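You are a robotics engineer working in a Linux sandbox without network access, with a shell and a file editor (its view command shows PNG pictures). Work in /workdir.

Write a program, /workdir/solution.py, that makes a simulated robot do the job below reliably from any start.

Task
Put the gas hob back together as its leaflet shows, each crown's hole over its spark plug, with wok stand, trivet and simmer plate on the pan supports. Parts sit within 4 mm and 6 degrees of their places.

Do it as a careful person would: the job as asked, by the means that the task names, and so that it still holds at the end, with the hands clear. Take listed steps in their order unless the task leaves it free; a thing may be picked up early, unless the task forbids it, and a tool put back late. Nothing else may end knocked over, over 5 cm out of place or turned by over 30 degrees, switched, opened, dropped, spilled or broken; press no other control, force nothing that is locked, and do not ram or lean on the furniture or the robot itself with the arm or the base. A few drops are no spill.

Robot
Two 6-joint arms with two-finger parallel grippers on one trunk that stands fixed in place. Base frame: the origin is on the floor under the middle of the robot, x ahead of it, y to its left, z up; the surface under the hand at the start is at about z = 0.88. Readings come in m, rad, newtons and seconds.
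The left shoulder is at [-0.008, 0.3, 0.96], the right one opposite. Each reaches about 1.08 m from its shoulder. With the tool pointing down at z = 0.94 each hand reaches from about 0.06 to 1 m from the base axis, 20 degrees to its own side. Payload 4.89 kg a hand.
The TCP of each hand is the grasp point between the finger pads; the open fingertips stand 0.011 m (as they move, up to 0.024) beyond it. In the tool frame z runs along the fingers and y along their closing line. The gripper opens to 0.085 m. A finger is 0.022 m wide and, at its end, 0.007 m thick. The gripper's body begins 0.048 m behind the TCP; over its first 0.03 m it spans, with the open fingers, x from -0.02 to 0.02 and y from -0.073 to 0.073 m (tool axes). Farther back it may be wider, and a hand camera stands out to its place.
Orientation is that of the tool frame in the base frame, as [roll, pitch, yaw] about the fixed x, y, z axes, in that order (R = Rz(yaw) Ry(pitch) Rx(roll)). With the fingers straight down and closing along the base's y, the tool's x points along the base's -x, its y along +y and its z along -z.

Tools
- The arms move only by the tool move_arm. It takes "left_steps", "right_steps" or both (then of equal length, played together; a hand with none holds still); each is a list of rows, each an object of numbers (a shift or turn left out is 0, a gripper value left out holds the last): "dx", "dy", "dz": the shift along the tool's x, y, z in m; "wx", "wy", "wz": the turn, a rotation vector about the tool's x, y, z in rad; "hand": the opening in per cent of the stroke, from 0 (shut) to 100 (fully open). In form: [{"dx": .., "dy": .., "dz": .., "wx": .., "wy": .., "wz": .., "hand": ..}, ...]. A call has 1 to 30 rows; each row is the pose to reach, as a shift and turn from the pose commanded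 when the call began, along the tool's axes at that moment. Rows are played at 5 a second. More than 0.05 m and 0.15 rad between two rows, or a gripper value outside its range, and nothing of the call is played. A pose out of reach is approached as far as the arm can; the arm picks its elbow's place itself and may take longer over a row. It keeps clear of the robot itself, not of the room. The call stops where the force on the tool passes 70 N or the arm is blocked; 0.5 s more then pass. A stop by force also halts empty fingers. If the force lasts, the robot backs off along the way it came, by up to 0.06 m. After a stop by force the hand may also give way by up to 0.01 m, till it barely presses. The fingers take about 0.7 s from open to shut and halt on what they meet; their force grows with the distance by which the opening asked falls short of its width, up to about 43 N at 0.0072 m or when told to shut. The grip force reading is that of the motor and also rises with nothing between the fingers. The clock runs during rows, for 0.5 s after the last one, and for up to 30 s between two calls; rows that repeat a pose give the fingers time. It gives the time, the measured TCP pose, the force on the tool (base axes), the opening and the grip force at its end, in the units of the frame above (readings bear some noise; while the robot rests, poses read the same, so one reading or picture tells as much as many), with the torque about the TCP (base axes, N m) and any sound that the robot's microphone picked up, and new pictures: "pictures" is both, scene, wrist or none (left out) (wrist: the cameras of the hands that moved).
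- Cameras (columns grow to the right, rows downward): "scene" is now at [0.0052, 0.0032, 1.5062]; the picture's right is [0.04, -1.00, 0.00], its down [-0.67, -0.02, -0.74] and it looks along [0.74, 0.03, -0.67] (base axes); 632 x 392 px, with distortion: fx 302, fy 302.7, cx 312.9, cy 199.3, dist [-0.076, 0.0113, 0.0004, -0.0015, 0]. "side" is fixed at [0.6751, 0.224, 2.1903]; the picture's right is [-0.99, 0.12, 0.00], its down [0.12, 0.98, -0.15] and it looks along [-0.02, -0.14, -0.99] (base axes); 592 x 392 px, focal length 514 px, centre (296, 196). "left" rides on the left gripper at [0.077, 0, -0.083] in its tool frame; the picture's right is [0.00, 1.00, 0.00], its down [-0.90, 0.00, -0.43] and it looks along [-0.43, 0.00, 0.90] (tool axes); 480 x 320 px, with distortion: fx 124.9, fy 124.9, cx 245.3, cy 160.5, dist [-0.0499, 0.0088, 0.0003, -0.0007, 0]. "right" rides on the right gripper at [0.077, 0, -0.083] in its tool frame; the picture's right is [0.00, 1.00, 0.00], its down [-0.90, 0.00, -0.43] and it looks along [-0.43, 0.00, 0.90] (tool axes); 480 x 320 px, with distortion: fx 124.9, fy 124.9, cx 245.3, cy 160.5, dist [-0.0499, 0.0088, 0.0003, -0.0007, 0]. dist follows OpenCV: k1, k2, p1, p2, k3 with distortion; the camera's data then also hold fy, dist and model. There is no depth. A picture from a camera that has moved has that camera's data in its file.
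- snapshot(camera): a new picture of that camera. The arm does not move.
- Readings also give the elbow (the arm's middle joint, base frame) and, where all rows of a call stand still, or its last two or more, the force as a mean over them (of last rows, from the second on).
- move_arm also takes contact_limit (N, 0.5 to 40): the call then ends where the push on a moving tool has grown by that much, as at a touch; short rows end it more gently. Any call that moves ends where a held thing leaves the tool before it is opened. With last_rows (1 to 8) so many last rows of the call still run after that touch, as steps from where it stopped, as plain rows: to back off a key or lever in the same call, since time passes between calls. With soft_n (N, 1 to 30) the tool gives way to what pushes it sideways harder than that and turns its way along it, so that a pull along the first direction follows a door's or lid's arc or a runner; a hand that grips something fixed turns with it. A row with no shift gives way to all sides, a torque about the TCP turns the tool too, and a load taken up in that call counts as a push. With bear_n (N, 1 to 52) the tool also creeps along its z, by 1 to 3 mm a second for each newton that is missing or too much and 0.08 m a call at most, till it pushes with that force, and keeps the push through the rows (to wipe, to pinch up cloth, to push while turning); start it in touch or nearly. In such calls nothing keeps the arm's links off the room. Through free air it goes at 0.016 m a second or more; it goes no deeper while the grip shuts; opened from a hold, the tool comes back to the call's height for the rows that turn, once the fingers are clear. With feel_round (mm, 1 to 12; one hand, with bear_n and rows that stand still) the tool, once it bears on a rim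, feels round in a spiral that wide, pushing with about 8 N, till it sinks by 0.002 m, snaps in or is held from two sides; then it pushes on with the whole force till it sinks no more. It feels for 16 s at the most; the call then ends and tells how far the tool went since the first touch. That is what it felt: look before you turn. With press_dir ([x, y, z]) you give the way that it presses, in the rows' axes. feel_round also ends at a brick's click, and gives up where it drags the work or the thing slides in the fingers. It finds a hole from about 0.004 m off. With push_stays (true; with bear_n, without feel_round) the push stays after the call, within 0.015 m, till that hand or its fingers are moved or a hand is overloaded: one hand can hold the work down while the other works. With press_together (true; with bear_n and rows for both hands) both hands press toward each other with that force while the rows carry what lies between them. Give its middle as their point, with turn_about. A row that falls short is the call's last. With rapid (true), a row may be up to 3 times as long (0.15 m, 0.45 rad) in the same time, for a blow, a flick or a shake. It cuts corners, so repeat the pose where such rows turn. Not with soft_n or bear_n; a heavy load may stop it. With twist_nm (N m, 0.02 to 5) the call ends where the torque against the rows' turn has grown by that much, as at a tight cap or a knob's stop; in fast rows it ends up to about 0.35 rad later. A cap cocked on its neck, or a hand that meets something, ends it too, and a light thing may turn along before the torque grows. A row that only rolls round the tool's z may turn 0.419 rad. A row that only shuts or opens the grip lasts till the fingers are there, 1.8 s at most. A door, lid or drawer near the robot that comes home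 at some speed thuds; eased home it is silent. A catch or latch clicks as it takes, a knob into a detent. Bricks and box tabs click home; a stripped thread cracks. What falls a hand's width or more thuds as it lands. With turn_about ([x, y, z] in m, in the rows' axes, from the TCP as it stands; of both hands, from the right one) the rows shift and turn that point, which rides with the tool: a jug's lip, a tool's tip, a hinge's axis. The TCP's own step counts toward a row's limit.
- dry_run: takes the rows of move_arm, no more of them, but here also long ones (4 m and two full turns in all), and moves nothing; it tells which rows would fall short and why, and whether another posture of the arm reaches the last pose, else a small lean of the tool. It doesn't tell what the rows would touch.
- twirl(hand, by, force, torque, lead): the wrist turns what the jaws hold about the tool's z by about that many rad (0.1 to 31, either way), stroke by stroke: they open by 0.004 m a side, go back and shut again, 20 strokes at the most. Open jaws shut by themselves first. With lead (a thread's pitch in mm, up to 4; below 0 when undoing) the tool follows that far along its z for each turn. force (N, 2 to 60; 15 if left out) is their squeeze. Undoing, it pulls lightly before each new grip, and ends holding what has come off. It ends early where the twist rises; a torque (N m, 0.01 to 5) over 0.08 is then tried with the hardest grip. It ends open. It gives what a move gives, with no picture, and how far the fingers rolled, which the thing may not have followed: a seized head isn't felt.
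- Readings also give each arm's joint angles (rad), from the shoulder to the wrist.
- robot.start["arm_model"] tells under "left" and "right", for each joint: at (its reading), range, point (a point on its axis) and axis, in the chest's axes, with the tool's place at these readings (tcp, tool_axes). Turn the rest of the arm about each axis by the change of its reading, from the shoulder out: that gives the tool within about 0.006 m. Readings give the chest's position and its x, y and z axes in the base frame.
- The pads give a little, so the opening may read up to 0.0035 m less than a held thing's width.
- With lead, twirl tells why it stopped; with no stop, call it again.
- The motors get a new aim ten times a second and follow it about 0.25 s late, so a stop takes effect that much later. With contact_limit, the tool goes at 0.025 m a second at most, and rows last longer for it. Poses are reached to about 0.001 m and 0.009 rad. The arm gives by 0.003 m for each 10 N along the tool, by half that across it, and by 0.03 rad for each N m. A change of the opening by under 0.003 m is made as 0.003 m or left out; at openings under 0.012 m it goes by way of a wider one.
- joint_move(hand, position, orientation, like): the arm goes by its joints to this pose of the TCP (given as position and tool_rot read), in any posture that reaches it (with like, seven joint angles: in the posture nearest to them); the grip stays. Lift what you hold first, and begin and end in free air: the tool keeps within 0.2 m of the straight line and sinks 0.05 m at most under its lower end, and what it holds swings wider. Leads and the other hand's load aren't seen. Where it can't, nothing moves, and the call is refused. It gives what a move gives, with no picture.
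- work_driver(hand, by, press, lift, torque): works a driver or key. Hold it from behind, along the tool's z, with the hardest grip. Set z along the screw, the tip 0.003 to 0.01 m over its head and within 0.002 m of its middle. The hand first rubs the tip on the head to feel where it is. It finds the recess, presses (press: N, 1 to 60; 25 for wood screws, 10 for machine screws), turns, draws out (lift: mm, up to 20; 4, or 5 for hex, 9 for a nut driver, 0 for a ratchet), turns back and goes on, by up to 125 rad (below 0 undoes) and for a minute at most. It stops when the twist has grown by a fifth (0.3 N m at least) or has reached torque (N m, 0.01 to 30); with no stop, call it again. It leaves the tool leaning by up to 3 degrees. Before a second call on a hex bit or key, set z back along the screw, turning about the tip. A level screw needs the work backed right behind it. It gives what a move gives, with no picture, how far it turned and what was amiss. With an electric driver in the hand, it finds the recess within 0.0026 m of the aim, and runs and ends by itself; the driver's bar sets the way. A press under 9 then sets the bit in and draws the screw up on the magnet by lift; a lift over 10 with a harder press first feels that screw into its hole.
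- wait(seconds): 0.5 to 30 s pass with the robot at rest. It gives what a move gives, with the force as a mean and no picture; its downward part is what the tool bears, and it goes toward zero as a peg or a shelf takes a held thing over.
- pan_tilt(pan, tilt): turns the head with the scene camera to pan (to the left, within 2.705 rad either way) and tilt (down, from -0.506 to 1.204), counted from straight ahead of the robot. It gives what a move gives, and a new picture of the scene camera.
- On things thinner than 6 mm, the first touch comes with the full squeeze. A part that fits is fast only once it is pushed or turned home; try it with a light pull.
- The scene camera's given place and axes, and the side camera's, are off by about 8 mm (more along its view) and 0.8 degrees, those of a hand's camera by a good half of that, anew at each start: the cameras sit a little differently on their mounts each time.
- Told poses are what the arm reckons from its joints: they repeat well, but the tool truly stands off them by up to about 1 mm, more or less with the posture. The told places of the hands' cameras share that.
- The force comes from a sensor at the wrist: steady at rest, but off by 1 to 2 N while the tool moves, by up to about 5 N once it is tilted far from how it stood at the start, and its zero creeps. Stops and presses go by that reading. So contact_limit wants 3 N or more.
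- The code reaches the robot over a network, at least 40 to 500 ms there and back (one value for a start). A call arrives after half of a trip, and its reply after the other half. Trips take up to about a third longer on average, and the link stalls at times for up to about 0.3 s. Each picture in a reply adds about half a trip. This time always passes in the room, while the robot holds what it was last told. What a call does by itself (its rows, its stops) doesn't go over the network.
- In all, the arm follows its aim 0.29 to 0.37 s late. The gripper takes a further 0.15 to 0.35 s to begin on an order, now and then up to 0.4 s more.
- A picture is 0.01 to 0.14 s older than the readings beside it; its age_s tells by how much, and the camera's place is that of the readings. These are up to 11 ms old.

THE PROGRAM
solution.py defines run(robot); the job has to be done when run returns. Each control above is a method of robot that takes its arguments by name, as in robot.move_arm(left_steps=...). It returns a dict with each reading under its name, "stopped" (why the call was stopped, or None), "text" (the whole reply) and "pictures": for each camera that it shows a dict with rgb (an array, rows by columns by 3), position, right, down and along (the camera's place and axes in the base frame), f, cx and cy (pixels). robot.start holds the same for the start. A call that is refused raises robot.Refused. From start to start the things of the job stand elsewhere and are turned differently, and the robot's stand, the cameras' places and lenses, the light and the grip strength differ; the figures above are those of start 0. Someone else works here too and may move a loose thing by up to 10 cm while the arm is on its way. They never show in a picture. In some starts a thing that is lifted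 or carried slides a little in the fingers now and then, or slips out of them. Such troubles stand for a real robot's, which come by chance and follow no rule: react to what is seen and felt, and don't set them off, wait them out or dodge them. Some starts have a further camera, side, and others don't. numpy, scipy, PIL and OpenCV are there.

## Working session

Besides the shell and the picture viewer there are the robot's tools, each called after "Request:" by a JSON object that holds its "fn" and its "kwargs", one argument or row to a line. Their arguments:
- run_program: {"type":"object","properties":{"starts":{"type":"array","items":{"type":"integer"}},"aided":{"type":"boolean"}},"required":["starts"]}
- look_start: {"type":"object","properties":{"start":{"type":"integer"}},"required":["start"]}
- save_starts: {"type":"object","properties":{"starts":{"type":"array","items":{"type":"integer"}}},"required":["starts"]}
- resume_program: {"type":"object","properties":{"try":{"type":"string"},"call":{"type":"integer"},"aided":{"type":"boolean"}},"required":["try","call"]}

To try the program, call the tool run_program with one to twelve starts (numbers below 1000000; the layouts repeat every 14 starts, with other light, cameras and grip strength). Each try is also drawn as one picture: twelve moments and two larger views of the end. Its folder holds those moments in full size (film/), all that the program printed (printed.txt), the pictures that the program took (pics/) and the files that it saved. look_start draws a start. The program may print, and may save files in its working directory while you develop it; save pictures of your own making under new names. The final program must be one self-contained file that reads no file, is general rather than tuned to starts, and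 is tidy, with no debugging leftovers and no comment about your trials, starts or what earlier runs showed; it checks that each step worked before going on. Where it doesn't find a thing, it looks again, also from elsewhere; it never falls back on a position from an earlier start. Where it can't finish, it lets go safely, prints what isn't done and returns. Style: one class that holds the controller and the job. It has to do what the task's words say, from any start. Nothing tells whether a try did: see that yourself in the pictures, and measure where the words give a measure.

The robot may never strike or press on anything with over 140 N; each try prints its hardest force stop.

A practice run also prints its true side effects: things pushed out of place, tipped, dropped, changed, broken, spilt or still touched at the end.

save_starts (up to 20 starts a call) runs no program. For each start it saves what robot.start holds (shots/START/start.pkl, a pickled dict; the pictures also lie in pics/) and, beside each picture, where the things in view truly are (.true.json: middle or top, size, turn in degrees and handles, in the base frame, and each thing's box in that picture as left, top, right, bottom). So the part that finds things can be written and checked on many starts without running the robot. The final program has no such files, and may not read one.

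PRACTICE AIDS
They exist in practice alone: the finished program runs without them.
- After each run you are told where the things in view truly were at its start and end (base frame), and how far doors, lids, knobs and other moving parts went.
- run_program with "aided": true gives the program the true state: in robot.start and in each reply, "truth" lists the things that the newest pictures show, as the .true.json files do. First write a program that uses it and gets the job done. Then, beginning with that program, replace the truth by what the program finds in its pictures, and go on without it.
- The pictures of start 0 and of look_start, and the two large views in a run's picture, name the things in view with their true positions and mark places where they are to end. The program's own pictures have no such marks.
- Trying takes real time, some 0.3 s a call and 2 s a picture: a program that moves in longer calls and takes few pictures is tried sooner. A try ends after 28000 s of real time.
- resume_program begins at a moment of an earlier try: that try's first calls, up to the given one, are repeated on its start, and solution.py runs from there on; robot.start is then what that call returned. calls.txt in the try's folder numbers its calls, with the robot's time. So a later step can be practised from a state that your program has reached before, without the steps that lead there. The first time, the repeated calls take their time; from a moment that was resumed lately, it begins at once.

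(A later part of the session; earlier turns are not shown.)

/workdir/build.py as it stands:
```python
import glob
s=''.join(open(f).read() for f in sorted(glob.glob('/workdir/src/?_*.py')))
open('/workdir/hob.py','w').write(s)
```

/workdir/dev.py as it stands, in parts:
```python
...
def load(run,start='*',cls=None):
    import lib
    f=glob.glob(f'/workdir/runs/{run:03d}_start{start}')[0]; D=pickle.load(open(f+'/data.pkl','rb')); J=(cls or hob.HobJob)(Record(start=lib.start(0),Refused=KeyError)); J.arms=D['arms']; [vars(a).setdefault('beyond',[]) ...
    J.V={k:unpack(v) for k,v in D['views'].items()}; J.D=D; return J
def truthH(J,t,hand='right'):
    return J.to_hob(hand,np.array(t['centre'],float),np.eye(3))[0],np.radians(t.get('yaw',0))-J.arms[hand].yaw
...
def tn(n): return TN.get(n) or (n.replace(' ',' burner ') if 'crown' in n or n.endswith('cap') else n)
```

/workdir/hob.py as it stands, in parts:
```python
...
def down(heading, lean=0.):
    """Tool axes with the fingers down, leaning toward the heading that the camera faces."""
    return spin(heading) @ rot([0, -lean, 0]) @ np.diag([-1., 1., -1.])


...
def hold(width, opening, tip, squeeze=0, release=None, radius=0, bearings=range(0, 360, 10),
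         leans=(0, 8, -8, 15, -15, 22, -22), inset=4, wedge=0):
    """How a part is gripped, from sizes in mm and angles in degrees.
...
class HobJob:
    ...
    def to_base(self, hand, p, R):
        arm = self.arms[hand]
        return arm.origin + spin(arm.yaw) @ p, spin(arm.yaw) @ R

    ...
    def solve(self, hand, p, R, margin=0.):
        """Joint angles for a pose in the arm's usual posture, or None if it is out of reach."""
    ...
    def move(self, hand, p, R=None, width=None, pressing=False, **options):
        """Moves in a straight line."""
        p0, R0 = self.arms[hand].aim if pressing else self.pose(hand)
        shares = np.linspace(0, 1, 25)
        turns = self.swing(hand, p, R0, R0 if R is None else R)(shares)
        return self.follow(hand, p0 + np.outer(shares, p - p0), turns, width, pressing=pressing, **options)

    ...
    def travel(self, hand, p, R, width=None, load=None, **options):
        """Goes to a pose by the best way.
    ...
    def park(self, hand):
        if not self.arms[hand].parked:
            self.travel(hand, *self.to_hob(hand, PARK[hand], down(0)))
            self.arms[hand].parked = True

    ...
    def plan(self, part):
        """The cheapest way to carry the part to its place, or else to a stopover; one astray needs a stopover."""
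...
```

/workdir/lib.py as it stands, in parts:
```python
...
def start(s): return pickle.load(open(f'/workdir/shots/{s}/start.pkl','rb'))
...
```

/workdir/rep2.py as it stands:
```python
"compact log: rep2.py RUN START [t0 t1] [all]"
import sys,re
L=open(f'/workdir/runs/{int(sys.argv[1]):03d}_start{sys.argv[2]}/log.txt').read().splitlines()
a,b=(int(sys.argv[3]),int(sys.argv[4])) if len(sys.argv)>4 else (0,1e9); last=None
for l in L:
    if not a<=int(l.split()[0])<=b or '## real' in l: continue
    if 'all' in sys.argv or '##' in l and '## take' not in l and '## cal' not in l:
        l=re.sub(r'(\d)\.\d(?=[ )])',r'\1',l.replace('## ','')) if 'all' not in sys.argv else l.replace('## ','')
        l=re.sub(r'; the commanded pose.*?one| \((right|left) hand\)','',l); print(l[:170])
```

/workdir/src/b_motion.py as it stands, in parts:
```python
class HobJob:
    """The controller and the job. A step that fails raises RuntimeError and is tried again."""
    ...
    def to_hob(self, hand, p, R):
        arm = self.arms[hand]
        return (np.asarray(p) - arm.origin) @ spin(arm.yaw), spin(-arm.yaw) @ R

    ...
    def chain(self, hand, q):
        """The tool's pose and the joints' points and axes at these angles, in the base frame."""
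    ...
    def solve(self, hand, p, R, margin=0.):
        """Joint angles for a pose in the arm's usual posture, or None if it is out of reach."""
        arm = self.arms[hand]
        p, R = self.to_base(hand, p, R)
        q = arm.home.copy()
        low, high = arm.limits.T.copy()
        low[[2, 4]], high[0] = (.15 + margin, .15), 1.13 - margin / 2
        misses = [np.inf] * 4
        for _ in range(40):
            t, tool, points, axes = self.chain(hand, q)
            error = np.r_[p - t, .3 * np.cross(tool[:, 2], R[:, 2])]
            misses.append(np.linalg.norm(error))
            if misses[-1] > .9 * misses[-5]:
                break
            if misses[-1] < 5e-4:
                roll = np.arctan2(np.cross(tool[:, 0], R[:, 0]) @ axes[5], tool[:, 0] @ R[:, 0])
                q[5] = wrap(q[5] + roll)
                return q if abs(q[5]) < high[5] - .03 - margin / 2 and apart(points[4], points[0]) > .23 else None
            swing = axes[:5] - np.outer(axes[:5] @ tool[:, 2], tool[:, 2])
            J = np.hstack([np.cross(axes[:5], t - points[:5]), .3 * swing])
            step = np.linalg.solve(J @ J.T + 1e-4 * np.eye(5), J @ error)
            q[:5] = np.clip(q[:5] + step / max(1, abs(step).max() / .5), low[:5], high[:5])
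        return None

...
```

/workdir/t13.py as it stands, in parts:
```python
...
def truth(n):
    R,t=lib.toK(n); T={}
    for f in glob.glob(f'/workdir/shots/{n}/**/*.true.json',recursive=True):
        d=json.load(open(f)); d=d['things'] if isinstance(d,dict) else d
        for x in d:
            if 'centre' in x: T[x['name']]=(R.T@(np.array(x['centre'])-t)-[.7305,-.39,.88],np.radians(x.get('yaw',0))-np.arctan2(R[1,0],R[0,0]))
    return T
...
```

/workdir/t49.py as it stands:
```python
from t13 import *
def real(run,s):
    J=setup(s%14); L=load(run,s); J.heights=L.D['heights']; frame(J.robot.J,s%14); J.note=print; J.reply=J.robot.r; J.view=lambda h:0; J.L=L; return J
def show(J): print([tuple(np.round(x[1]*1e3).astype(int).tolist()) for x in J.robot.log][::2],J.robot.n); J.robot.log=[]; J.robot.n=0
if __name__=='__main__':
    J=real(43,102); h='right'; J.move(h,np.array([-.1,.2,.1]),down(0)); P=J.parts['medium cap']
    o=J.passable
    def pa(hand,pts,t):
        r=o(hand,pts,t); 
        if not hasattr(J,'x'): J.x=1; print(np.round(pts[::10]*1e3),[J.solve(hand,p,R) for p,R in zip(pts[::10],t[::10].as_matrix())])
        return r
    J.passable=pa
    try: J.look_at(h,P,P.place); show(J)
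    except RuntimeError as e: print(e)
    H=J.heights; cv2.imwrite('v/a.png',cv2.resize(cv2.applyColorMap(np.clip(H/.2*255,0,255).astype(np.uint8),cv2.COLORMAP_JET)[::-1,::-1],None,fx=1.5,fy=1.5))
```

```bash
cd /workdir && cat > t50.py <<'E'
from t49 import *
def spy(J):
    o=J.passable; J.x=0
    def pa(hand,pts,t):
        r=o(hand,pts,t)
        if not r and not J.x: J.x=1; print(np.round(pts[::10]*1e3).tolist(),[J.solve(hand,p,R) for p,R in zip(pts[::10],t[::10].as_matrix())])
        return r
    J.passable=pa
J=real(43,102); h='right'; J.move(h,np.array([-.1,.2,.1]),down(0)); P=J.parts['medium cap']
J.move(h,np.array([.025,.381,.052]),down(-45*DEG)); w=J.plan(P); print(w.hand,w.cost); spy(J)
try: J.travel(h,P.place+w.offset+UP*(P.height-P.hold.tip+.018),w.axes,P.hold.opening)
except RuntimeError as e: print(e)
J=real(43,107); spy(J)
try: J.park('left')
except RuntimeError as e: print(e)
E
python t50.py
```

```text
right 0.00054
[[25.0, 381.0, 111.0], [34.0, 373.0, 118.0], [43.0, 365.0, 125.0], [51.0, 357.0, 132.0], [60.0, 349.0, 140.0], [69.0, 341.0, 147.0], [78.0, 333.0, 153.0]] [array([0.4779, 1.0304, 0.4016, 1.4323, 1.5708, 1.263 ]), array([0.4583, 1.039 , 0.3678, 1.4116, 1.5479, 0.822 ]), array([0.4389, 1.0504, 0.3288, 1.3884, 1.5251, 0.3812]), array([ 0.4197,  1.065 ,  0.2838,  1.3624,  1.5022, -0.0596]), array([ 0.4007,  1.0918,  0.2136,  1.3233,  1.4793, -0.5001]), None, None]
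no way leads the right arm there
[[-479.0, 435.0, 336.0], [-561.0, 508.0, 350.0], [-643.0, 582.0, 364.0], [-725.0, 655.0, 378.0], [-807.0, 729.0, 392.0], [-889.0, 803.0, 406.0], [-971.0, 876.0, 420.0]] [array([0.7149, 0.1506, 1.2205, 1.3713, 1.5708, 0.714 ]), array([ 0.544 , -0.064 ,  1.4088,  1.3451,  1.5704,  0.5432]), array([ 0.3074, -0.2449,  1.5214,  1.2765,  1.5704,  0.3068]), array([-0.0123, -0.3797,  1.5705,  1.1907,  1.5705, -0.0129]), None, None, array([-0.9935, -0.2971,  1.4029,  1.1057,  1.5708, -0.9937])]
no way leads the left arm there
```

View /workdir/v/a.png

```text
The path /workdir/v/a.png does not exist. Please provide a valid path.
```

```bash
cd /workdir && for s in 100 101 103 105; do grep "## real" runs/043_start$s/log.txt | tail -1 | cut -c1-50; done; python rep2.py 43 103 | grep -v check | awk '{k=$0; sub(/^[0-9]+/,"",k); if(k!=l) print; l=k}' | cut -c1-140 | head -90
```

```text
1287 ## real 1487.86 177.42 | (-73.5 169.0 67.0) y
1204 ## real 1355.97 175.62 | (-73.5 169.0 67.0) y
2946 ## real 3212.71 416.49 | (114.5 -156.0 54.0) 
1369 ## real 1525.24 174.17 | (-348.5 537.0 70.0) 
65 CARRY wok crown (-79 648 0) | (-79 648 11) y-82 t0
105 TROUBLE the wok crown is not in the fingers | (-111 633 11) y-84 t0
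109 CARRY wok crown (-107 621 0) | (-111 633 11) y-84 t0
120 hunt 0.69 (-111 632 0) (-0 0 0) 36.00 from (-107 621 0) | (-111 633 11) y-84 t0
127 CARRY small crown (-185 531 0) | (-185 532 10) y-4 t0
217 CARRY medium crown (187 500 0) | (187 500 9) y97 t0
270 CARRY medium crown (-190 495 0) | (-190 494 9) y97 t0
335 CARRY wok crown (-111 633 0) | (-111 633 11) y-84 t0
394 CARRY large crown (65 483 0) | (64 483 9) y-153 t0
419 in hand 0.18 (-0 0 0) 0.93 | (63 483 21) y-153 t1
439 CARRY large crown (-190 510 0) | (-196 504 9) y-154 t0
480 in hand 0.30 (0 0 0) 0.35 | (-197 505 21) y-153 t1
511 CARRY wok ring (-115 362 0) | (-115 362 3) y-90 t0
567 CARRY wok cap (-116 451 0) | (-117 451 2) y-89 t0
626 CARRY medium cap (79 328 0) | (78 328 2) y-90 t0
667 CARRY small cap (109 388 0) | (108 388 2) y-90 t0
674 TROUBLE no way leads the right arm there | (108 388 2) y-90 t0
681 CARRY small cap (108 389 0) | (108 388 2) y-90 t0
728 CARRY large cap (7 377 0) | (6 377 2) y-90 t0
734 push left 3.38 (-50 338 0) | (6 377 2) y-90 t0
872 CARRY left pan support  | (300 110 197) y-89 t104
882 leaning 0.62 (336 111 390) 14.53 | (300 110 197) y-89 t104
919 pinch (35 114 0) (-0 -0 -0) | (34 115 32) y-91 t1
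935 pinch (33 114 0) (0 0 -0) | (34 115 32) y-91 t1
946 CARRY right pan support  | (292 -187 197) y-101 t106
957 leaning 0.73 (332 -193 388) 15.56 | (292 -187 197) y-101 t106
992 pinch (25 -177 0) (0 -0 1) | (23 -188 27) y-91 t1
1007 pinch (25 -179 0) (-0 -0 2) | (22 -180 27) y-92 t1
1030 pinch (22 -162 0) (-0 -0 0) | (22 -162 27) y-90 t1
1048 CARRY left pan support (24 126 0) | (25 126 29) y-91 t0
1058 pinch (24 126 0) (-0 0 -0) | (25 126 29) y-91 t0
1074 pinch (24 126 0) (-0 -0 -0) | (24 126 29) y-91 t0
1096 pinch (24 119 0) (0 0 0) | (24 120 29) y-91 t0
1111 pinch (24 119 0) (-0 -0 0) | (24 120 29) y-91 t0
1115 CARRY simmer plate (-375 518 0) | (-335 532 10) y146 t0
1160 TROUBLE the simmer plate is not in the fingers | (114 -157 58) y-88 t4
1164 CARRY simmer plate (111 -132 5) | (114 -157 58) y-88 t4
1176 hunt 0.63 (122 -164 50) (-3 1 0) 136.50 from (111 -132 5) | (114 -157 58) y-88 t4
1218 CARRY left pan support (24 119 0) | (24 120 29) y-91 t0
1228 pinch (24 119 0) (-0 -0 0) | (24 120 29) y-91 t0
1244 pinch (24 119 0) (0 0 0) | (24 120 29) y-91 t0
1248 CARRY right pan support (22 -162 0) | (22 -162 27) y-90 t1
1259 pinch (22 -162 0) (-0 -0 0) | (22 -162 27) y-90 t1
1273 pinch (22 -162 0) (0 -0 0) | (22 -162 27) y-90 t1
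1277 CARRY trivet (-270 418 0) | (-270 416 8) y-78 t0
1335 CARRY wok stand (-253 655 0) | (-253 655 21) y-88 t0
1375 TROUBLE the wok stand is not in the fingers | (-124 166 91) y-50 t18
1382 CARRY wok stand (-161 269 5) | (-157 158 47) y-35 t16
1394 hunt 0.24 (-143 201 56) (-10 8 0) 27.00 from (-161 269 5) | (-157 158 47) y-35 t16
1429 hunt 0.24 (-122 196 57) (-4 -6 0) 85.50 from (-71 269 5) | (-157 158 47) y-35 t16
1443 hunt 0.23 (-87 362 2) (7 0 0) 43.50 from (-161 359 5) | (-157 158 47) y-35 t16
1454 hunt 0.17 (-315 214 55) (-0 0 0) 76.50 from (-251 269 5) | (-157 158 47) y-35 t16
1468 hunt 0.66 (-151 157 26) (0 -17 0) 57.00 from (-161 179 5) | (-157 158 47) y-35 t16
1512 CARRY left pan support (24 119 0) | (33 116 30) y-91 t0
1540 TROUBLE the fingers do not find the left pan support | (33 116 30) y-91 t0
1544 CARRY left pan support (24 119 0) | (33 116 30) y-91 t0
1568 TROUBLE the fingers do not find the left pan support | (33 116 30) y-91 t0
1572 CARRY left pan support (24 119 0) | (33 116 30) y-91 t0
1597 TROUBLE the fingers do not find the left pan support | (33 116 30) y-91 t0
1601 CARRY left pan support (24 119 0) | (33 116 30) y-91 t0
1625 TROUBLE the fingers do not find the left pan support | (33 116 30) y-91 t0
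1630 CARRY left pan support (24 119 0) | (33 116 30) y-91 t0
1654 TROUBLE the fingers do not find the left pan support | (33 116 30) y-91 t0
1658 CARRY left pan support (24 119 0) | (33 116 30) y-91 t0
1681 TROUBLE the fingers do not find the left pan support | (33 116 30) y-91 t0
1685 CARRY left pan support (24 119 0) | (33 116 30) y-91 t0
1709 TROUBLE the fingers do not find the left pan support | (33 116 30) y-91 t0
1714 CARRY left pan support (24 119 0) | (33 116 30) y-91 t0
1723 pinch (24 118 0) (-0 -0 0) | (33 118 30) y-91 t0
1738 pinch (25 118 0) (-0 -0 -0) | (26 120 29) y-91 t0
1759 pinch (24 120 0) (-0 -0 0) | (24 121 29) y-91 t0
1775 pinch (24 120 0) (0 0 0) | (24 121 29) y-91 t0
1779 CARRY simmer plate (-115 405 0) | (-98 358 10) y-53 t0
1810 TROUBLE the simmer plate is not in the fingers | (17 346 13) y-51 t3
1814 CARRY simmer plate (17 347 0) | (17 346 13) y-51 t3
1823 hunt 0.50 (28 344 4) (-6 -2 0) 175.50 from (17 347 0) | (17 346 13) y-51 t3
1857 CARRY left pan support (24 120 0) | (24 121 29) y-91 t0
1869 pinch (24 120 0) (0 -0 0) | (24 121 29) y-91 t0
1885 pinch (24 120 0) (0 0 0) | (24 121 29) y-91 t0
1889 CARRY wok stand (-325 420 0) | (-324 420 21) y-34 t0
1934 CARRY simmer plate (-115 405 0) | (-127 406 10) y-50 t0
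1970 TROUBLE the simmer plate is not in the fingers | (57 -102 43) y-97 t16
1974 CARRY simmer plate (89 -98 5) | (57 -102 43) y-97 t16
1986 hunt 0.70 (64 -113 38) (-16 -0 0) 129.00 from (89 -98 5) | (57 -102 43) y-97 t16
2029 CARRY simmer plate (-160 420 0) | (-167 429 10) y-96 t0
2076 TROUBLE the simmer plate does not sit right | (117 -157 59) y-89 t5
2079 CARRY simmer plate (123 -162 45) | (117 -157 59) y-89 t5
2087 hunt 0.68 (127 -165 52) (0 -5 0) 136.50 from (123 -162 45) | (117 -157 59) y-89 t5
2114 TROUBLE the simmer plate is not in the fingers | (-45 395 10) y-88 t0
2119 CARRY simmer plate (-23 376 0) | (-42 392 10) y-88 t0
```

```bash
cd /workdir && python rep2.py 43 103 2119 2999| grep -E "TROUBLE|check" | cut -c1-120; python rep2.py 43 103 1125 1162 all | cut -c1-130; python rep2.py 43 103 1955 1971 all | cut -c1-130;  python rep2.py 43 109 970 994 all | cut -c1-130; python rep2.py 43 101 1010 1030 all | cut -c1-130
```

```text
2185 check simmer plate 0.15 (3 -3) 0.50 | (118 -156 59) y-89 t5
2185 TROUBLE the simmer plate does not sit right | (118 -156 59) y-89 t5
2281 check simmer plate 0.15 (3 -3) -0.07 | (118 -156 59) y-89 t5
2281 TROUBLE the simmer plate does not sit right | (118 -156 59) y-89 t5
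2374 check simmer plate 0.16 (1 -4) -0.43 | (116 -157 59) y-89 t5
2374 TROUBLE the simmer plate does not sit right | (116 -157 59) y-89 t5
2450 TROUBLE the simmer plate is not in the fingers | (75 -85 43) y-88 t17
2550 check simmer plate 0.15 (0 -1) 1.07 | (116 -155 59) y-88 t5
2554 check trivet 0.27 (11 0) 82.36 | (-62 -163 53) y-93 t1
2554 TROUBLE the trivet does not sit right | (-62 -163 53) y-93 t1
2614 check simmer plate 0.15 (5 -7) -4.35 | (121 -161 59) y-94 t5
2614 TROUBLE the simmer plate does not sit right | (121 -161 59) y-94 t5
2664 check wok stand 0.53 (-0 0) 0.43 | (-73 169 67) y-1 t0
2789 check trivet 0.41 (0 0) 0.00 | (-76 -162 53) y-90 t1
2818 TROUBLE the simmer plate is not in the fingers | (49 85 43) y-101 t21
2880 check wok stand 0.52 (-0 0) 0.43 | (-73 169 67) y-1 t0
2938 check simmer plate 0.30 (-0 -2) -1.57 | (114 -156 54) y-91 t1
1127 r measure/look_at/travel (-308.5 463.0 77.9) dz-0.1 w85.3 F(-0 -0 1) (-335.5 532.0 10.0) y146 t0 
1134 r approach/travel (-263.9 547.1 82.1) dz0.6 w66.3 F(0 -1 0) (-335.5 532.0 10.0) y146 t0 
1136 r approach/travel (-261.6 546.5 49.9) dz-0.1 w66.3 F(0 -0 0) (-335.5 532.0 10.0) y146 t0 
1136 take right cost 0.22 lean 0.00 seen (-347.5 530.0 0.0) 11.07 to (123.6 -162.0 45.0) 124.93 | (-335.5 532.0 10.0) y146 t0
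1137 r take (-261.8 546.6 35.1) dz0.1 w66.3 F(0 -1 0) (-335.5 532.0 10.0) y146 t0 
1138 r take/descend/touch (-261.6 546.6 32.6) dz-0.2 w66.3 F(0 -0 0) (-335.5 532.0 10.0) y146 t0 
1140 r take/grip (-261.9 546.4 32.7) dz-0.1 w54.7 F(-0 -0 0) (-335.5 532.0 10.0) y146 t0 
1142 r take (-261.7 547.4 44.4) dz-0.3 w54.7 F(0 -1 -2) (-335.5 533.0 22.0) y146 t1 
1145 r put/travel/rise (-261.4 546.5 85.2) dz0.2 w54.7 F(1 -0 -2) (-335.5 532.0 62.0) y146 t1 
1150 r put/travel (-64.2 341.7 44.6) dz-0.4 w54.7 F(0 -1 -2) (-103.5 405.0 22.0) y77 t0 
1155 r put/travel (-50.0 97.4 93.1) dz-0.8 w54.7 F(0 -0 -2) (7.5 145.0 70.0) y-6 t0 
1160 r put/travel (57.9 -102.7 96.6) dz-1.1 w12.2 F(-0 -0 0) (114.5 -157.0 58.0) y-88 t4 stopped in row 20: the held thing left th
1160 TROUBLE the simmer plate is not in the fingers | (114.5 -157.0 58.0) y-88 t4
1162 r recover (57.9 -102.8 96.6) dz0.0 w18.7 F(0 -0 0) (114.5 -157.0 58.0) y-88 t4 
1956 r take/grip (-201.9 412.8 32.7) dz-0.1 w55.1 F(1 -1 0) (-127.5 406.0 10.0) y-50 t0 
1958 r take (-201.7 413.1 45.2) dz0.5 w55.1 F(0 -0 -2) (-127.5 405.0 22.0) y-51 t1 
1965 r put/travel (-21.7 182.5 130.2) dz-0.5 w55.1 F(1 -0 -2) (45.5 149.0 102.0) y-71 t2 
1970 r put/travel (43.4 -59.0 92.2) dz-5.5 w36.0 F(0 -1 -0) (57.5 -102.0 43.0) y-97 t16 stopped in row 19: the held thing left the
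1970 TROUBLE the simmer plate is not in the fingers | (57.5 -102.0 43.0) y-97 t16
971 r approach/travel (-298.0 542.6 50.2) dz0.2 w66.0 F(-0 0 0) (-372.5 532.0 10.0) y142 t0 
971 take right cost 0.22 lean 0.00 seen (-384.5 530.3 0.0) 7.50 to (123.6 -162.0 45.0) 128.50 | (-372.5 532.0 10.0) y142 t0
972 r take (-298.9 540.9 34.9) dz-0.1 w66.0 F(-0 0 -0) (-372.5 532.0 10.0) y142 t0 
973 r take/descend/touch (-298.1 542.2 32.9) dz0.1 w66.0 F(-0 0 -0) (-372.5 532.0 10.0) y142 t0 
975 r take/grip (-298.0 542.1 33.0) dz0.2 w54.8 F(-0 -0 -0) (-372.5 532.0 10.0) y142 t0 
977 r take (-297.6 542.3 45.1) dz0.1 w54.8 F(-0 0 -3) (-372.5 531.0 22.0) y143 t1 
980 r put/travel/rise (-297.7 542.6 85.3) dz-0.2 w54.8 F(-0 0 -3) (-372.5 531.0 62.0) y143 t1 
985 r put/travel (-80.4 342.4 42.9) dz-0.7 w54.8 F(-1 1 -2) (-117.5 407.0 19.0) y74 t1 
989 r put/travel (-50.3 100.8 92.7) dz-1.4 w54.8 F(-0 1 -2) (9.5 146.0 69.0) y-8 t1 
993 r put/travel (-1.4 -55.6 92.7) dz-5.3 w37.6 F(0 -0 -0) (60.5 -86.0 38.0) y-70 t10 stopped in row 16: the force on the tool pas
993 TROUBLE the simmer plate is not in the fingers | (60.5 -86.0 38.0) y-70 t10
1010 r approach/travel (-305.1 456.5 50.1) dz0.1 w66.0 F(0 2 0) (-379.5 461.0 10.0) y131 t0 
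1010 take right cost 0.24 lean 0.00 seen (-392.3 461.5 0.0) 356.43 to (123.6 -162.0 45.0) 139.57 | (-379.5 461.0 10.0) y131 t0
1012 r take (-305.2 456.5 34.4) dz-0.6 w66.0 F(0 0 1) (-379.5 461.0 10.0) y131 t0 
1012 r take/descend/touch (-306.2 456.2 33.3) dz0.5 w66.0 F(1 0 1) (-379.5 461.0 10.0) y131 t0 
1015 r take/grip (-305.3 455.9 33.6) dz0.8 w54.9 F(0 -1 -0) (-380.5 461.0 10.0) y131 t0 
1016 r take (-306.2 456.0 45.6) dz0.0 w54.9 F(1 1 -2) (-381.5 460.0 22.0) y131 t1 
1019 r put/travel/rise (-305.8 456.2 61.3) dz0.9 w54.9 F(0 1 -2) (-381.5 460.0 38.0) y131 t0 
1024 r put/travel (-112.2 341.0 45.0) dz-1.1 w54.9 F(-0 2 -3) (-132.5 413.0 21.0) y60 t1 
1029 r put/travel (-56.6 105.1 93.2) dz-1.7 w44.5 F(1 1 0) (13.5 141.0 60.0) y-18 t5 stopped in row 21: the held thing left the to
1029 TROUBLE the simmer plate is not in the fingers | (13.5 141.0 60.0) y-18 t5
1030 r recover (-56.7 105.2 93.1) dz-0.1 w51.2 F(1 1 0) (13.5 141.0 60.0) y-18 t5 
```

```bash
cd /workdir && python rep2.py 43 105 950 1400 | awk '{k=$0; sub(/^[0-9]+/,"",k); if(k!=l) print; l=k}' | cut -c1-130 | head -30; python rep2.py 43 103 1350 1376 all | cut -c1-130
```

```text
964 check large cap 0.07 | (125 -163 30) y-96 t0
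964 CARRY left pan support  | (300 110 197) y-89 t104
975 leaning 0.61 (337 111 389) 14.85 | (300 110 197) y-89 t104
1011 pinch (34 114 0) (0 -0 -0) | (34 114 32) y-90 t1
1026 pinch (33 114 0) (-0 0 -0) | (34 114 32) y-90 t1
1036 CARRY right pan support  | (291 -186 197) y-100 t107
1043 leaning 0.70 (331 -192 388) 15.72 | (291 -186 197) y-100 t107
1077 pinch (22 -177 0) (-0 -0 1) | (21 -196 27) y-91 t1
1109 pinch (22 -200 0) (-0 -0 0) | (21 -201 27) y-91 t1
1133 pinch (23 -162 0) (-0 -0 0) | (23 -162 27) y-90 t1
1150 CARRY left pan support (24 126 0) | (24 126 29) y-91 t0
1160 pinch (24 126 0) (-0 0 0) | (24 126 29) y-91 t0
1175 pinch (24 126 0) (0 0 0) | (24 126 29) y-91 t0
1196 pinch (24 120 0) (0 -0 0) | (25 120 29) y-91 t0
1211 pinch (24 120 0) (-0 0 -0) | (25 120 29) y-91 t0
1215 CARRY simmer plate (-348 493 0) | (-337 499 10) y160 t0
1270 check simmer plate 0.34 (0 0) -0.07 | (115 -154 54) y-89 t1
1270 CARRY trivet (-292 387 0) | (-292 387 8) y-95 t0
1319 check trivet 0.47 (0 0) 0.35 | (-76 -163 53) y-90 t1
1319 CARRY wok stand (-306 636 0) | (-306 636 21) y-91 t0
1349 TROUBLE the right arm fell short | (-212 323 90) y-91 t1
1359 TROUBLE2 the right arm fell short | (-347 529 35) y-91 t1
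1351 r approach/travel (-282.9 592.1 104.3) dz0.2 w28.6 F(0 -1 1) (-253.5 655.0 21.0) y-88 t0 
1355 r approach/travel (-261.4 583.9 84.1) dz-0.5 w28.6 F(0 -1 0) (-253.5 655.0 21.0) y-88 t0 
1355 take right cost 0.00 lean 0.00 seen (-253.9 655.2 0.0) 1.50 to (-73.4 169.1 46.0) -2.50 | (-253.5 655.0 21.0) y-88 t0
1357 r take (-261.2 584.3 70.3) dz0.7 w28.6 F(0 -0 1) (-253.5 655.0 21.0) y-88 t0 
1360 r take/descend/touch (-262.2 584.1 32.1) dz-0.5 w28.6 F(0 -1 0) (-253.5 655.0 21.0) y-88 t0 
1362 r take/grip (-262.1 584.2 32.2) dz-0.4 w8.2 F(1 -1 0) (-253.5 655.0 21.0) y-88 t0 
1364 r take (-262.6 583.7 44.0) dz-0.2 w8.5 F(-0 -1 -5) (-254.5 655.0 30.0) y-88 t2 
1370 r put/travel (-191.2 319.9 53.7) dz-0.9 w8.5 F(-0 0 -3) (-181.5 391.0 33.0) y-89 t4 
1375 r put/travel (-91.7 104.7 98.4) dz0.2 w24.5 F(-25 12 2) (-124.5 166.0 91.0) y-50 t18  SHORT
1375 TROUBLE the wok stand is not in the fingers | (-124.5 166.0 91.0) y-50 t18
```

```bash
cd /workdir && python rep2.py 43 105 1333 1400 all | cut -c1-130; python rep2.py 43 100 | grep -n -E "large cap|push"; awk '/CARRY large cap/{f=1} f&&/lay/{g=1} g{print} /check large cap/{if(g)exit}' runs/043_start100/log.txt | cut -c1-120
```

```text
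1334 r take (-378.0 637.7 70.0) dz0.4 w27.7 F(-0 0 1) (-306.5 636.0 21.0) y-91 t0 
1337 r take/descend/touch (-378.4 637.8 32.1) dz-0.5 w27.7 F(0 -0 2) (-306.5 636.0 21.0) y-91 t0 
1339 r take/grip (-378.4 637.7 32.1) dz-0.5 w9.6 F(1 0 2) (-306.5 636.0 21.0) y-91 t0 
1341 r take (-377.9 637.5 43.7) dz-0.4 w9.9 F(0 0 -4) (-306.5 636.0 30.0) y-91 t2 
1344 r put/travel (-412.8 563.4 48.1) dz5.5 w9.9 F(0 0 -4) (-341.5 562.0 35.0) y-91 t1  SHORT
1349 r put/travel (-284.5 324.9 103.4) dz5.3 w9.9 F(1 0 -4) (-212.5 323.0 90.0) y-91 t1  SHORT
1349 TROUBLE the right arm fell short | (-212.5 323.0 90.0) y-91 t1
1351 r recover/rise (-284.9 324.8 123.2) dz-0.2 w9.9 F(0 0 -6) (-213.5 323.0 110.0) y-91 t1 
1356 r recover/put/travel (-381.0 450.5 51.0) dz0.7 w9.9 F(0 0 -4) (-309.5 449.0 38.0) y-91 t1 
1359 r recover/put/travel (-418.9 530.6 47.8) dz-4.3 w9.9 F(-1 -0 -4) (-347.5 529.0 35.0) y-91 t1  SHORT
1359 TROUBLE2 the right arm fell short | (-347.5 529.0 35.0) y-91 t1
1361 r recover/rise (-418.8 531.0 67.9) dz0.1 w9.9 F(0 -0 -5) (-347.5 529.0 55.0) y-91 t1 
1363 r recover/put/travel (-418.9 530.9 67.9) dz15.8 w9.9 F(0 -0 -5) (-347.5 529.0 55.0) y-91 t1  SHORT
1365 r recover/rise (-419.2 530.7 87.7) dz-0.2 w9.9 F(0 0 -5) (-347.5 529.0 75.0) y-91 t1 
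1367 r recover/put/travel (-419.7 538.8 83.3) dz31.2 w9.9 F(-0 0 -4) (-348.5 537.0 70.0) y-91 t1  SHORT
1368 r touch (-419.7 538.8 83.2) dz43.5 w9.9 F(0 -0 -5) (-348.5 537.0 70.0) y-91 t2  SHORT
1369 r touch (-419.7 538.8 83.2) dz83.2 w9.9 F(0 -0 -4) (-348.5 537.0 70.0) y-91 t2  SHORT
30:768 CARRY large cap (7 376 0) | (7 377 2) y-90 t0
31:772 push left 3.38 (-50 338 0) | (7 377 2) y-90 t0
32:901 check large cap 0.19 | (126 -130 35) y-99 t11
838 r lay/travel (42.2 92.4 84.3) dz0.3 w4.5 F(-2 2 1) (44.5 55.0 48.0) y-101 t45 
842 r lay/travel (123.3 -117.9 98.7) dz0.4 w4.5 F(-2 2 1) (126.5 -165.0 76.0) y-98 t27 
844 r lay (123.5 -117.9 88.6) dz0.3 w4.5 F(-2 2 2) (126.5 -165.0 65.0) y-99 t27 
847 r lay/touch (123.8 -118.3 68.4) dz7.1 w4.5 F(-2 1 2) (126.5 -165.0 46.0) y-99 t26 TOUCH
849 r lay/grip (123.6 -117.1 68.3) dz-0.1 w20.0 F(-2 2 2) (126.5 -169.0 40.0) y-98 t21 
851 r lay/slip_off (123.9 -108.3 60.0) dz0.6 w19.5 F(-3 1 5) (127.5 -169.0 42.0) y-98 t5 
852 r lay/slip_off (123.4 -101.1 54.9) dz0.5 w20.0 F(-3 1 5) (126.5 -164.0 42.0) y-98 t0 
854 r lay/slip_off (123.8 -96.6 47.6) dz0.2 w19.5 F(-2 2 5) (127.5 -156.0 48.0) y-97 t17 
855 r lay/slip_off (123.3 -88.0 44.9) dz-0.5 w20.0 F(-3 3 5) (126.5 -151.0 43.0) y-97 t12 
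857 r lay/slip_off (124.0 -74.8 47.2) dz-0.2 w20.0 F(-2 2 4) (128.5 -140.0 37.0) y-96 t15 
858 r lay/rise (124.2 -74.6 120.5) dz0.5 w20.0 F(-3 2 3) (130.5 -134.0 35.0) y-95 t12 
863 r nudge/travel (123.7 -238.7 81.9) dz-0.2 w0.0 F(-0 1 -0) (130.5 -134.0 35.0) y-95 t12 
864 r nudge/travel (124.0 -238.3 63.6) dz0.2 w0.0 F(-1 0 -0) (130.5 -134.0 35.0) y-95 t12 
866 r nudge/touch (124.0 -238.0 51.6) dz0.2 w0.0 F(-0 1 1) (130.5 -134.0 35.0) y-95 t12 
868 r nudge/touch (123.2 -223.1 50.7) dz-0.7 w0.0 F(-1 0 -0) (130.5 -134.0 35.0) y-95 t12 
870 r nudge (123.4 -238.6 63.9) dz0.5 w0.0 F(-1 1 -1) (130.5 -134.0 35.0) y-95 t12 
871 r nudge/travel/rise (123.5 -238.5 82.1) dz0.0 w0.0 F(-1 1 0) (130.5 -134.0 35.0) y-95 t12 
873 r nudge/travel (58.7 -161.5 82.0) dz-0.4 w0.0 F(-1 0 -1) (130.5 -134.0 35.0) y-95 t12 
874 r nudge/travel (58.0 -162.1 63.1) dz-0.3 w0.0 F(-1 -0 0) (130.5 -134.0 35.0) y-95 t12 
876 r nudge/touch (58.2 -162.1 51.7) dz0.3 w0.0 F(-0 -0 0) (130.5 -134.0 35.0) y-95 t12 
878 r nudge/touch (66.6 -162.0 51.4) dz-0.0 w0.0 F(-1 1 -1) (130.5 -134.0 35.0) y-95 t12 
879 r nudge (58.2 -162.3 63.1) dz-0.3 w0.0 F(-0 -0 -0) (130.5 -134.0 35.0) y-95 t12 
881 r nudge/travel/rise (58.0 -162.2 82.2) dz-0.2 w0.0 F(0 0 -1) (130.5 -134.0 35.0) y-95 t12 
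882 r nudge/travel (123.8 -85.6 82.5) dz0.4 w0.0 F(-1 0 0) (130.5 -134.0 35.0) y-95 t12 
883 r nudge/travel (123.5 -85.7 63.3) dz-0.1 w0.0 F(-0 -0 1) (130.5 -134.0 35.0) y-95 t12 
885 r nudge/touch (124.0 -85.7 53.8) dz2.4 w0.0 F(-0 -1 2) (130.5 -134.0 35.0) y-95 t12 TOUCH
887 r nudge/travel/rise (124.4 -85.7 81.4) dz-0.7 w0.0 F(-1 0 -1) (130.5 -134.0 35.0) y-95 t12 
890 r nudge/travel (188.5 -162.5 82.0) dz-0.4 w0.0 F(-1 -0 -1) (130.5 -134.0 35.0) y-95 t12 
891 r nudge/travel (189.0 -161.8 64.0) dz0.6 w0.0 F(-0 -0 -0) (130.5 -134.0 35.0) y-95 t12 
893 r nudge/touch (189.5 -161.8 51.0) dz-0.4 w0.0 F(-0 1 0) (130.5 -134.0 35.0) y-95 t12 
895 r nudge/touch (180.7 -162.0 51.8) dz0.4 w0.0 F(-0 -0 -0) (126.5 -130.0 35.0) y-99 t11 
896 r nudge (188.5 -162.3 62.7) dz-0.7 w0.0 F(-1 -0 -0) (126.5 -130.0 35.0) y-99 t11 
898 r look_at/travel/rise (188.5 -162.3 82.5) dz0.1 w0.0 F(-0 0 -1) (126.5 -130.0 35.0) y-99 t11 
901 r inspect/look_at/travel (123.7 -238.2 80.4) dz0.4 w84.8 F(-1 0 -1) (126.5 -130.0 35.0) y-99 t11 
901 ## check large cap 0.19 | (126.5 -130.0 35.0) y-99 t11
```

```bash
cd /workdir && cat > t47.py <<'E'
from dev import *
run,s,name=int(sys.argv[1]),sys.argv[2],sys.argv[3]
J=load(run,s); last=None
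for k,v in J.V.items():
    t=v.truth.get(tn(name))
    if t:
        c,y=truthH(J,t); o=(np.round(c*1e3),round(np.degrees(y)),t['tilt'])
        if last is None or abs(o[0]-last[0]).max()>1.5 or abs(o[2]-last[2])>1: print(k[:44],int(v.time),o); last=o
E
python t47.py 43 100 "large crown"; python rep2.py 43 100 480 520 all | cut -c1-150
```

```text
000 None prepare/find_hob 0 (array([ 65., 483.,   9.]), -153, 0)
040 large crown take 360 (array([ 64., 483.,  21.]), -154, 1)
041 large crown put 368 (array([-204.,  524.,   30.]), -153, 1)
042 large crown locate/measure/look_at 393 (array([-208.,  522.,    9.]), -155, 0)
057 large crown take 489 (array([-209.,  523.,   20.]), -155, 1)
058 large crown put 507 (array([ 126., -162.,   40.]), -20, 1)
059 large crown inspect/look_at 520 (array([ 123., -162.,   20.]), -20, 0)
082 large cap inspect/look_at 901 (array([ 124., -124.,   22.]), -21, 13)
087 trivet locate/measure/look_at 1136 (array([ 125., -122.,   20.]), -22, 2)
480 r take (-208.6 518.9 32.5) dz-0.2 w85.3 F(1 1 -1) (-209.5 522.0 9.0) y-155 t0 
482 r take (-208.8 519.1 25.4) dz22.1 w86.5 F(-7 -6 39) (-209.5 522.0 9.0) y-155 t0  SHORT
486 r take (-207.6 520.9 24.0) dz20.7 w87.2 F(-1 2 36) (-207.5 524.0 9.0) y-156 t0  SHORT
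488 r take (-209.6 518.8 24.6) dz-0.5 w87.2 F(1 0 -2) (-209.5 522.0 9.0) y-155 t1 
489 r take (-209.3 519.1 35.2) dz-0.8 w87.2 F(-0 1 -2) (-209.5 523.0 20.0) y-155 t1 
489 in hand 0.31 (-0.2 0.5 0.0) -1.15 | (-209.5 523.0 20.0) y-155 t1
493 r put/travel (-105.7 436.6 40.5) dz0.2 w87.2 F(-0 1 -2) (-105.5 440.0 25.0) y-155 t1 
496 r put/travel (-38.4 326.0 40.5) dz0.2 w87.2 F(-0 1 -2) (-38.5 329.0 25.0) y-155 t0 
498 r put/travel (35.6 217.8 47.4) dz0.1 w87.2 F(-0 0 -2) (35.5 221.0 32.0) y-155 t1 
500 r put/travel (48.5 105.7 63.4) dz-0.0 w87.2 F(0 0 -1) (49.5 107.0 48.0) y139 t9 
503 r put/travel (92.6 10.4 46.4) dz0.1 w87.2 F(-1 1 -2) (93.5 9.0 31.0) y80 t10 
505 r put/travel (129.4 -89.3 51.0) dz0.4 w87.2 F(-1 1 -2) (128.5 -92.0 35.0) y21 t6 
508 r put/travel (127.4 -159.2 54.7) dz-0.3 w87.2 F(-0 1 -1) (125.5 -162.0 40.0) y-20 t1 
509 r put (125.4 -159.8 53.6) dz0.6 w87.2 F(-0 0 -2) (123.5 -163.0 38.0) y-20 t1 
511 r put/touch (125.7 -160.1 38.6) dz0.2 w87.2 F(-0 0 -0) (123.5 -163.0 23.0) y-20 t1 
512 r put/touch (126.0 -160.0 35.8) dz8.8 w87.2 F(-1 -0 1) (123.5 -163.0 21.0) y-20 t1 TOUCH
515 r put/grip (126.3 -158.9 39.7) dz3.9 w84.0 F(-1 1 8) (122.5 -163.0 20.0) y-20 t0 
516 r put/slip_off (125.7 -160.1 48.7) dz-12.1 w77.5 F(-1 0 -0) (122.5 -162.0 20.0) y-20 t0 stopped in row 4: the held thing left the tool
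518 r put/slip_off (125.9 -160.4 60.5) dz-0.3 w77.2 F(0 0 -0) (122.5 -162.0 20.0) y-20 t0 
520 r inspect/look_at/travel (68.6 -216.2 62.7) dz-0.3 w85.3 F(0 1 0) (122.5 -162.0 20.0) y-20 t0 
520 check large crown 0.51 (-1.2 0.7) 360.57 | (122.5 -162.0 20.0) y-20 t0
520 CARRY wok ring (-115.7 362.0 0.0) | (-115.5 362.0 3.0) y-90 t0
```

```bash
cd /workdir && cat > t50.py <<'E'
from dev import *
J=load(43,105); a=J.arms['right']
import re
def q0(p):
    b=J.to_base('right',np.array(p)/1e3,np.eye(3))[0]-a.points[0]; d=np.hypot(*b[:2]); return np.arctan2(b[1],b[0]),d
for p in[(-378,637.7,32),(-412.8,563.4,48),(-418.9,530.6,47.8),(-419.7,538.8,83)]: print(p,q0(p),J.solve('right',np.array(p)/1e3,down(0)),J.solve('right',np.array(p)/1e3,down(2)))
print(a.beyond)
E
python t50.py; cat > t51.py <<'E'
"all rows that fell short in free air"
import glob,re
for f in sorted(glob.glob('/workdir/runs/04[23]_start*/log.txt')):
    L=[l for l in open(f) if 'SHORT' in l and ' take ' not in l and 'lower_support (' not in l and 'pinch (' not in l and 'FEEL' not in l]
    if L: print(f[14:26],len(L),[l[:60] for l in L[:3]])
E
python t51.py
```

```text
(-378, 637.7, 32) (np.float64(1.2268975005767728), np.float64(0.8676486375194306)) [1.072  1.0362 0.5922 1.6285 1.5708 1.0717] [ 1.072   1.0362  0.5922  1.6285  1.5708 -0.9283]
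(-412.8, 563.4, 48) (np.float64(1.2366875759471625), np.float64(0.7860020431657754)) [1.0656 0.7647 1.0553 1.8201 1.5708 1.0653] [ 1.0656  0.7647  1.0553  1.8201  1.5708 -0.9347]
(-418.9, 530.6, 47.8) (np.float64(1.2300477404422439), np.float64(0.7530330366043259)) [1.0514 0.6816 1.2009 1.8826 1.5708 1.0511] [ 1.0514  0.6816  1.2009  1.8826  1.5708 -0.9489]
(-419.7, 538.8, 83) (np.float64(1.2346445761154607), np.float64(0.7605015518187221)) [1.0577 0.6767 1.1163 1.7931 1.5708 1.0574] [ 1.0577  0.6767  1.1163  1.7931  1.5708 -0.9426]
[(array([-0.1449,  0.1703,  0.0981]), array([[ 0.0175,  0.9998,  0.    ],
       [ 0.9998, -0.0175,  0.    ],
       [ 0.    ,  0.    , -1.    ]])), (array([-0.3782,  0.6377,  0.0521]), array([[ 0.0162,  0.9999, -0.    ],
       [ 0.9999, -0.0162, -0.    ],
       [-0.    , -0.    , -1.    ]])), (array([-0.3782,  0.6377,  0.0521]), array([[ 0.0162,  0.9999,  0.    ],
       [ 0.9999, -0.0162, -0.    ],
       [-0.    ,  0.    , -1.    ]])), (array([-0.3782,  0.6377,  0.0521]), array([[ 0.0162,  0.9999,  0.    ],
       [ 0.9999, -0.0162, -0.    ],
       [-0.    ,  0.    , -1.    ]])), (array([-0.4197,  0.5388,  0.    ]), array([[ 0.018 ,  0.9998,  0.0016],
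       [ 0.9998, -0.018 ,  0.002 ],
       [ 0.002 ,  0.0016, -1.    ]]))]
042_start42/ 3 ['318 r rescue/take (85.1 44.0 31.5) dz21.8 w86.4 F(-8 0 40) (', '322 r rescue/take (86.9 43.4 30.9) dz21.2 w86.8 F(0 1 38) (9', '339 r rescue/put/grip (-209.8 509.7 31.7) dz6.5 w77.1 F(-3 -']
042_start57/ 6 ['238 r rescue/take (39.6 339.8 30.2) dz21.7 w86.3 F(-8 -4 37)', '242 r rescue/take (42.3 340.8 29.9) dz21.4 w86.3 F(2 1 36) (', '299 r put/grip (124.4 -155.8 42.9) dz6.5 w77.5 F(-6 5 11) (1']
042_start64/ 1 ['632 r put/travel (-163.9 76.5 68.1) dz1.5 w53.3 F(-0 1 -1) (']
042_start82/ 6 ['380 r locate/hunt/travel (-269.3 53.7 99.0) dz-1.0 w85.1 F(-', '390 r locate/hunt/travel (-271.7 64.2 111.7) dz-10.3 w85.1 F', '399 r locate/hunt/travel (-266.7 46.4 115.6) dz15.4 w85.1 F(']
043_start100 2 ['214 r put/grip (-76.5 -157.3 39.1) dz-9.4 w57.3 F(0 0 -1) (-', '833 r upend (-50.8 333.9 103.3) dz4.0 w4.5 F(-1 0 -1) (-47.5']
043_start101 1 ['646 r upend (-9.4 336.4 102.6) dz4.1 w4.4 F(-0 1 -1) (-13.5 ']
043_start102 2 ['414 l put/grip (-190.1 499.1 32.4) dz7.2 w77.0 F(1 3 16) (-1', '490 r put/grip (122.3 -155.8 42.5) dz6.0 w78.1 F(-13 7 7) (1']
043_start103 3 ['798 r upend (-50.7 334.1 103.2) dz4.2 w4.4 F(-0 0 -1) (-48.5', '1375 r put/travel (-91.7 104.7 98.4) dz0.2 w24.5 F(-25 12 2)', '2687 r align_support/grip (57.0 -87.6 34.5) dz1.1 w29.6 F(1 ']
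043_start104 1 ['532 r put/grip (123.2 -157.1 43.2) dz6.4 w77.6 F(-5 3 11) (1']
043_start105 13 ['410 r rescue/take (116.8 -162.3 35.5) dz18.9 w86.1 F(-4 -0 3', '414 r rescue/take (118.1 -161.5 34.9) dz18.3 w86.5 F(2 3 34)', '446 r rescue/take (124.9 -163.5 35.2) dz18.1 w86.5 F(-3 0 34']
043_start106 2 ['318 r put/grip (126.1 -167.3 43.8) dz6.4 w77.5 F(-4 -5 14) (', '527 l rise (136.3 507.5 169.5) dz-30.5 w84.8 F(0 0 -0) (190.']
043_start108 3 ['482 r put/grip (123.9 -157.0 43.2) dz6.6 w77.5 F(-6 2 12) (1', '603 l rise (166.7 559.8 189.9) dz-10.1 w85.2 F(0 -2 0) (187.', '604 l park/travel/rise (164.6 560.3 195.9) dz-8.8 w85.2 F(0 ']
043_start109 7 ['660 r upend (-50.5 333.8 102.3) dz3.3 w4.3 F(-1 0 -2) (-50.5', '1109 r rescue/take (-34.5 -47.4 68.6) dz7.2 w69.3 F(-7 2 18)', '1199 r rescue/take (-49.2 -39.0 66.3) dz9.8 w70.9 F(-11 1 26']
043_start112 1 ['691 r rise (51.4 441.4 159.9) dz-40.1 w85.1 F(1 0 0) (108.5 ']
```

```bash
cd /workdir && sed -i 's/apart(points\[4\], points\[0\]) > .23/apart(points[5], points[0]) > .23/' src/b_motion.py && python build.py && cat > t50.py <<'E'
from dev import *
import lib
out=[]
for f in glob.glob('runs/04[23]_start*/data.pkl'):
    D=pickle.load(open(f,'rb')); J=hob.HobJob(Record(start=lib.start(0),Refused=KeyError)); J.arms=D['arms']
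    for k,v in D['views'].items():
        if v['hand']:
            q=J.solve(v['hand'],*J.to_hob(v['hand'],*v['pose']))
            if q is None: out.append((0,f[5:17],k[:30],v['pose'][0])); continue
            e=J.chain(v['hand'],q)[2][2]; out.append((np.linalg.norm(e-[0,0,1.36]),f[5:17],v['hand'],e,q[:2]))
out.sort(key=lambda x:x[0])
for o in out[:14]: print(*o)
J=load(43,105)
for p in[(-412.8,563.4,48),(-418.9,530.6,47.8),(-419.7,538.8,83)]: e=J.chain('right',J.solve('right',np.array(p)/1e3,down(0)))[2][2]; print(e,np.linalg.norm(e-[0,0,1.36]))
E
python t50.py
```

```text
0 043_start110 001 None prepare/find_hob [ 0.2301 -0.3123  1.3447]
0 042_start82/ 028 trivet locate/hunt/look_at [ 0.2675 -0.4678  0.9779]
0.19428859022085135 042_start82/ right [-0.0687 -0.1567  1.2678] [-1.0927 -0.7607]
0.21996377500416753 042_start82/ right [-0.0839 -0.1898  1.287 ] [-0.9865 -0.6927]
0.22080206331055166 042_start82/ right [-0.0896 -0.186   1.2818] [-0.9769 -0.7118]
0.2214877413585271 042_start82/ right [-0.0872 -0.1894  1.2853] [-0.9773 -0.6991]
0.2219220272955397 042_start82/ right [-0.09   -0.1876  1.2827] [-0.9727 -0.7084]
0.2550900904665047 042_start82/ right [-0.1354 -0.1922  1.261 ] [-0.8387 -0.7838]
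0.256304572268651 042_start82/ right [-0.1374 -0.1914  1.2591] [-0.8356 -0.7902]
0.2629276941818343 042_start82/ right [-0.1258 -0.2183  1.2848] [-0.8012 -0.701 ]
0.2645262163634015 042_start82/ right [-0.1245 -0.2219  1.2877] [-0.7952 -0.6901]
0.2750389766350415 042_start75/ right [ 0.1639 -0.2169  1.3187] [1.0672 0.5667]
0.2786827916500803 042_start65/ right [-0.0938 -0.2597  1.3224] [-0.7737 -0.5502]
0.28007397689772523 043_start100 right [ 0.2099 -0.1519  1.2538] [1.0387 0.8074]
[ 0.1963 -0.1591  1.2666] 0.2693979390843767
[ 0.1868 -0.1841  1.2899] 0.27146632437376406
[ 0.1845 -0.1847  1.2913] 0.26996885664995657
```

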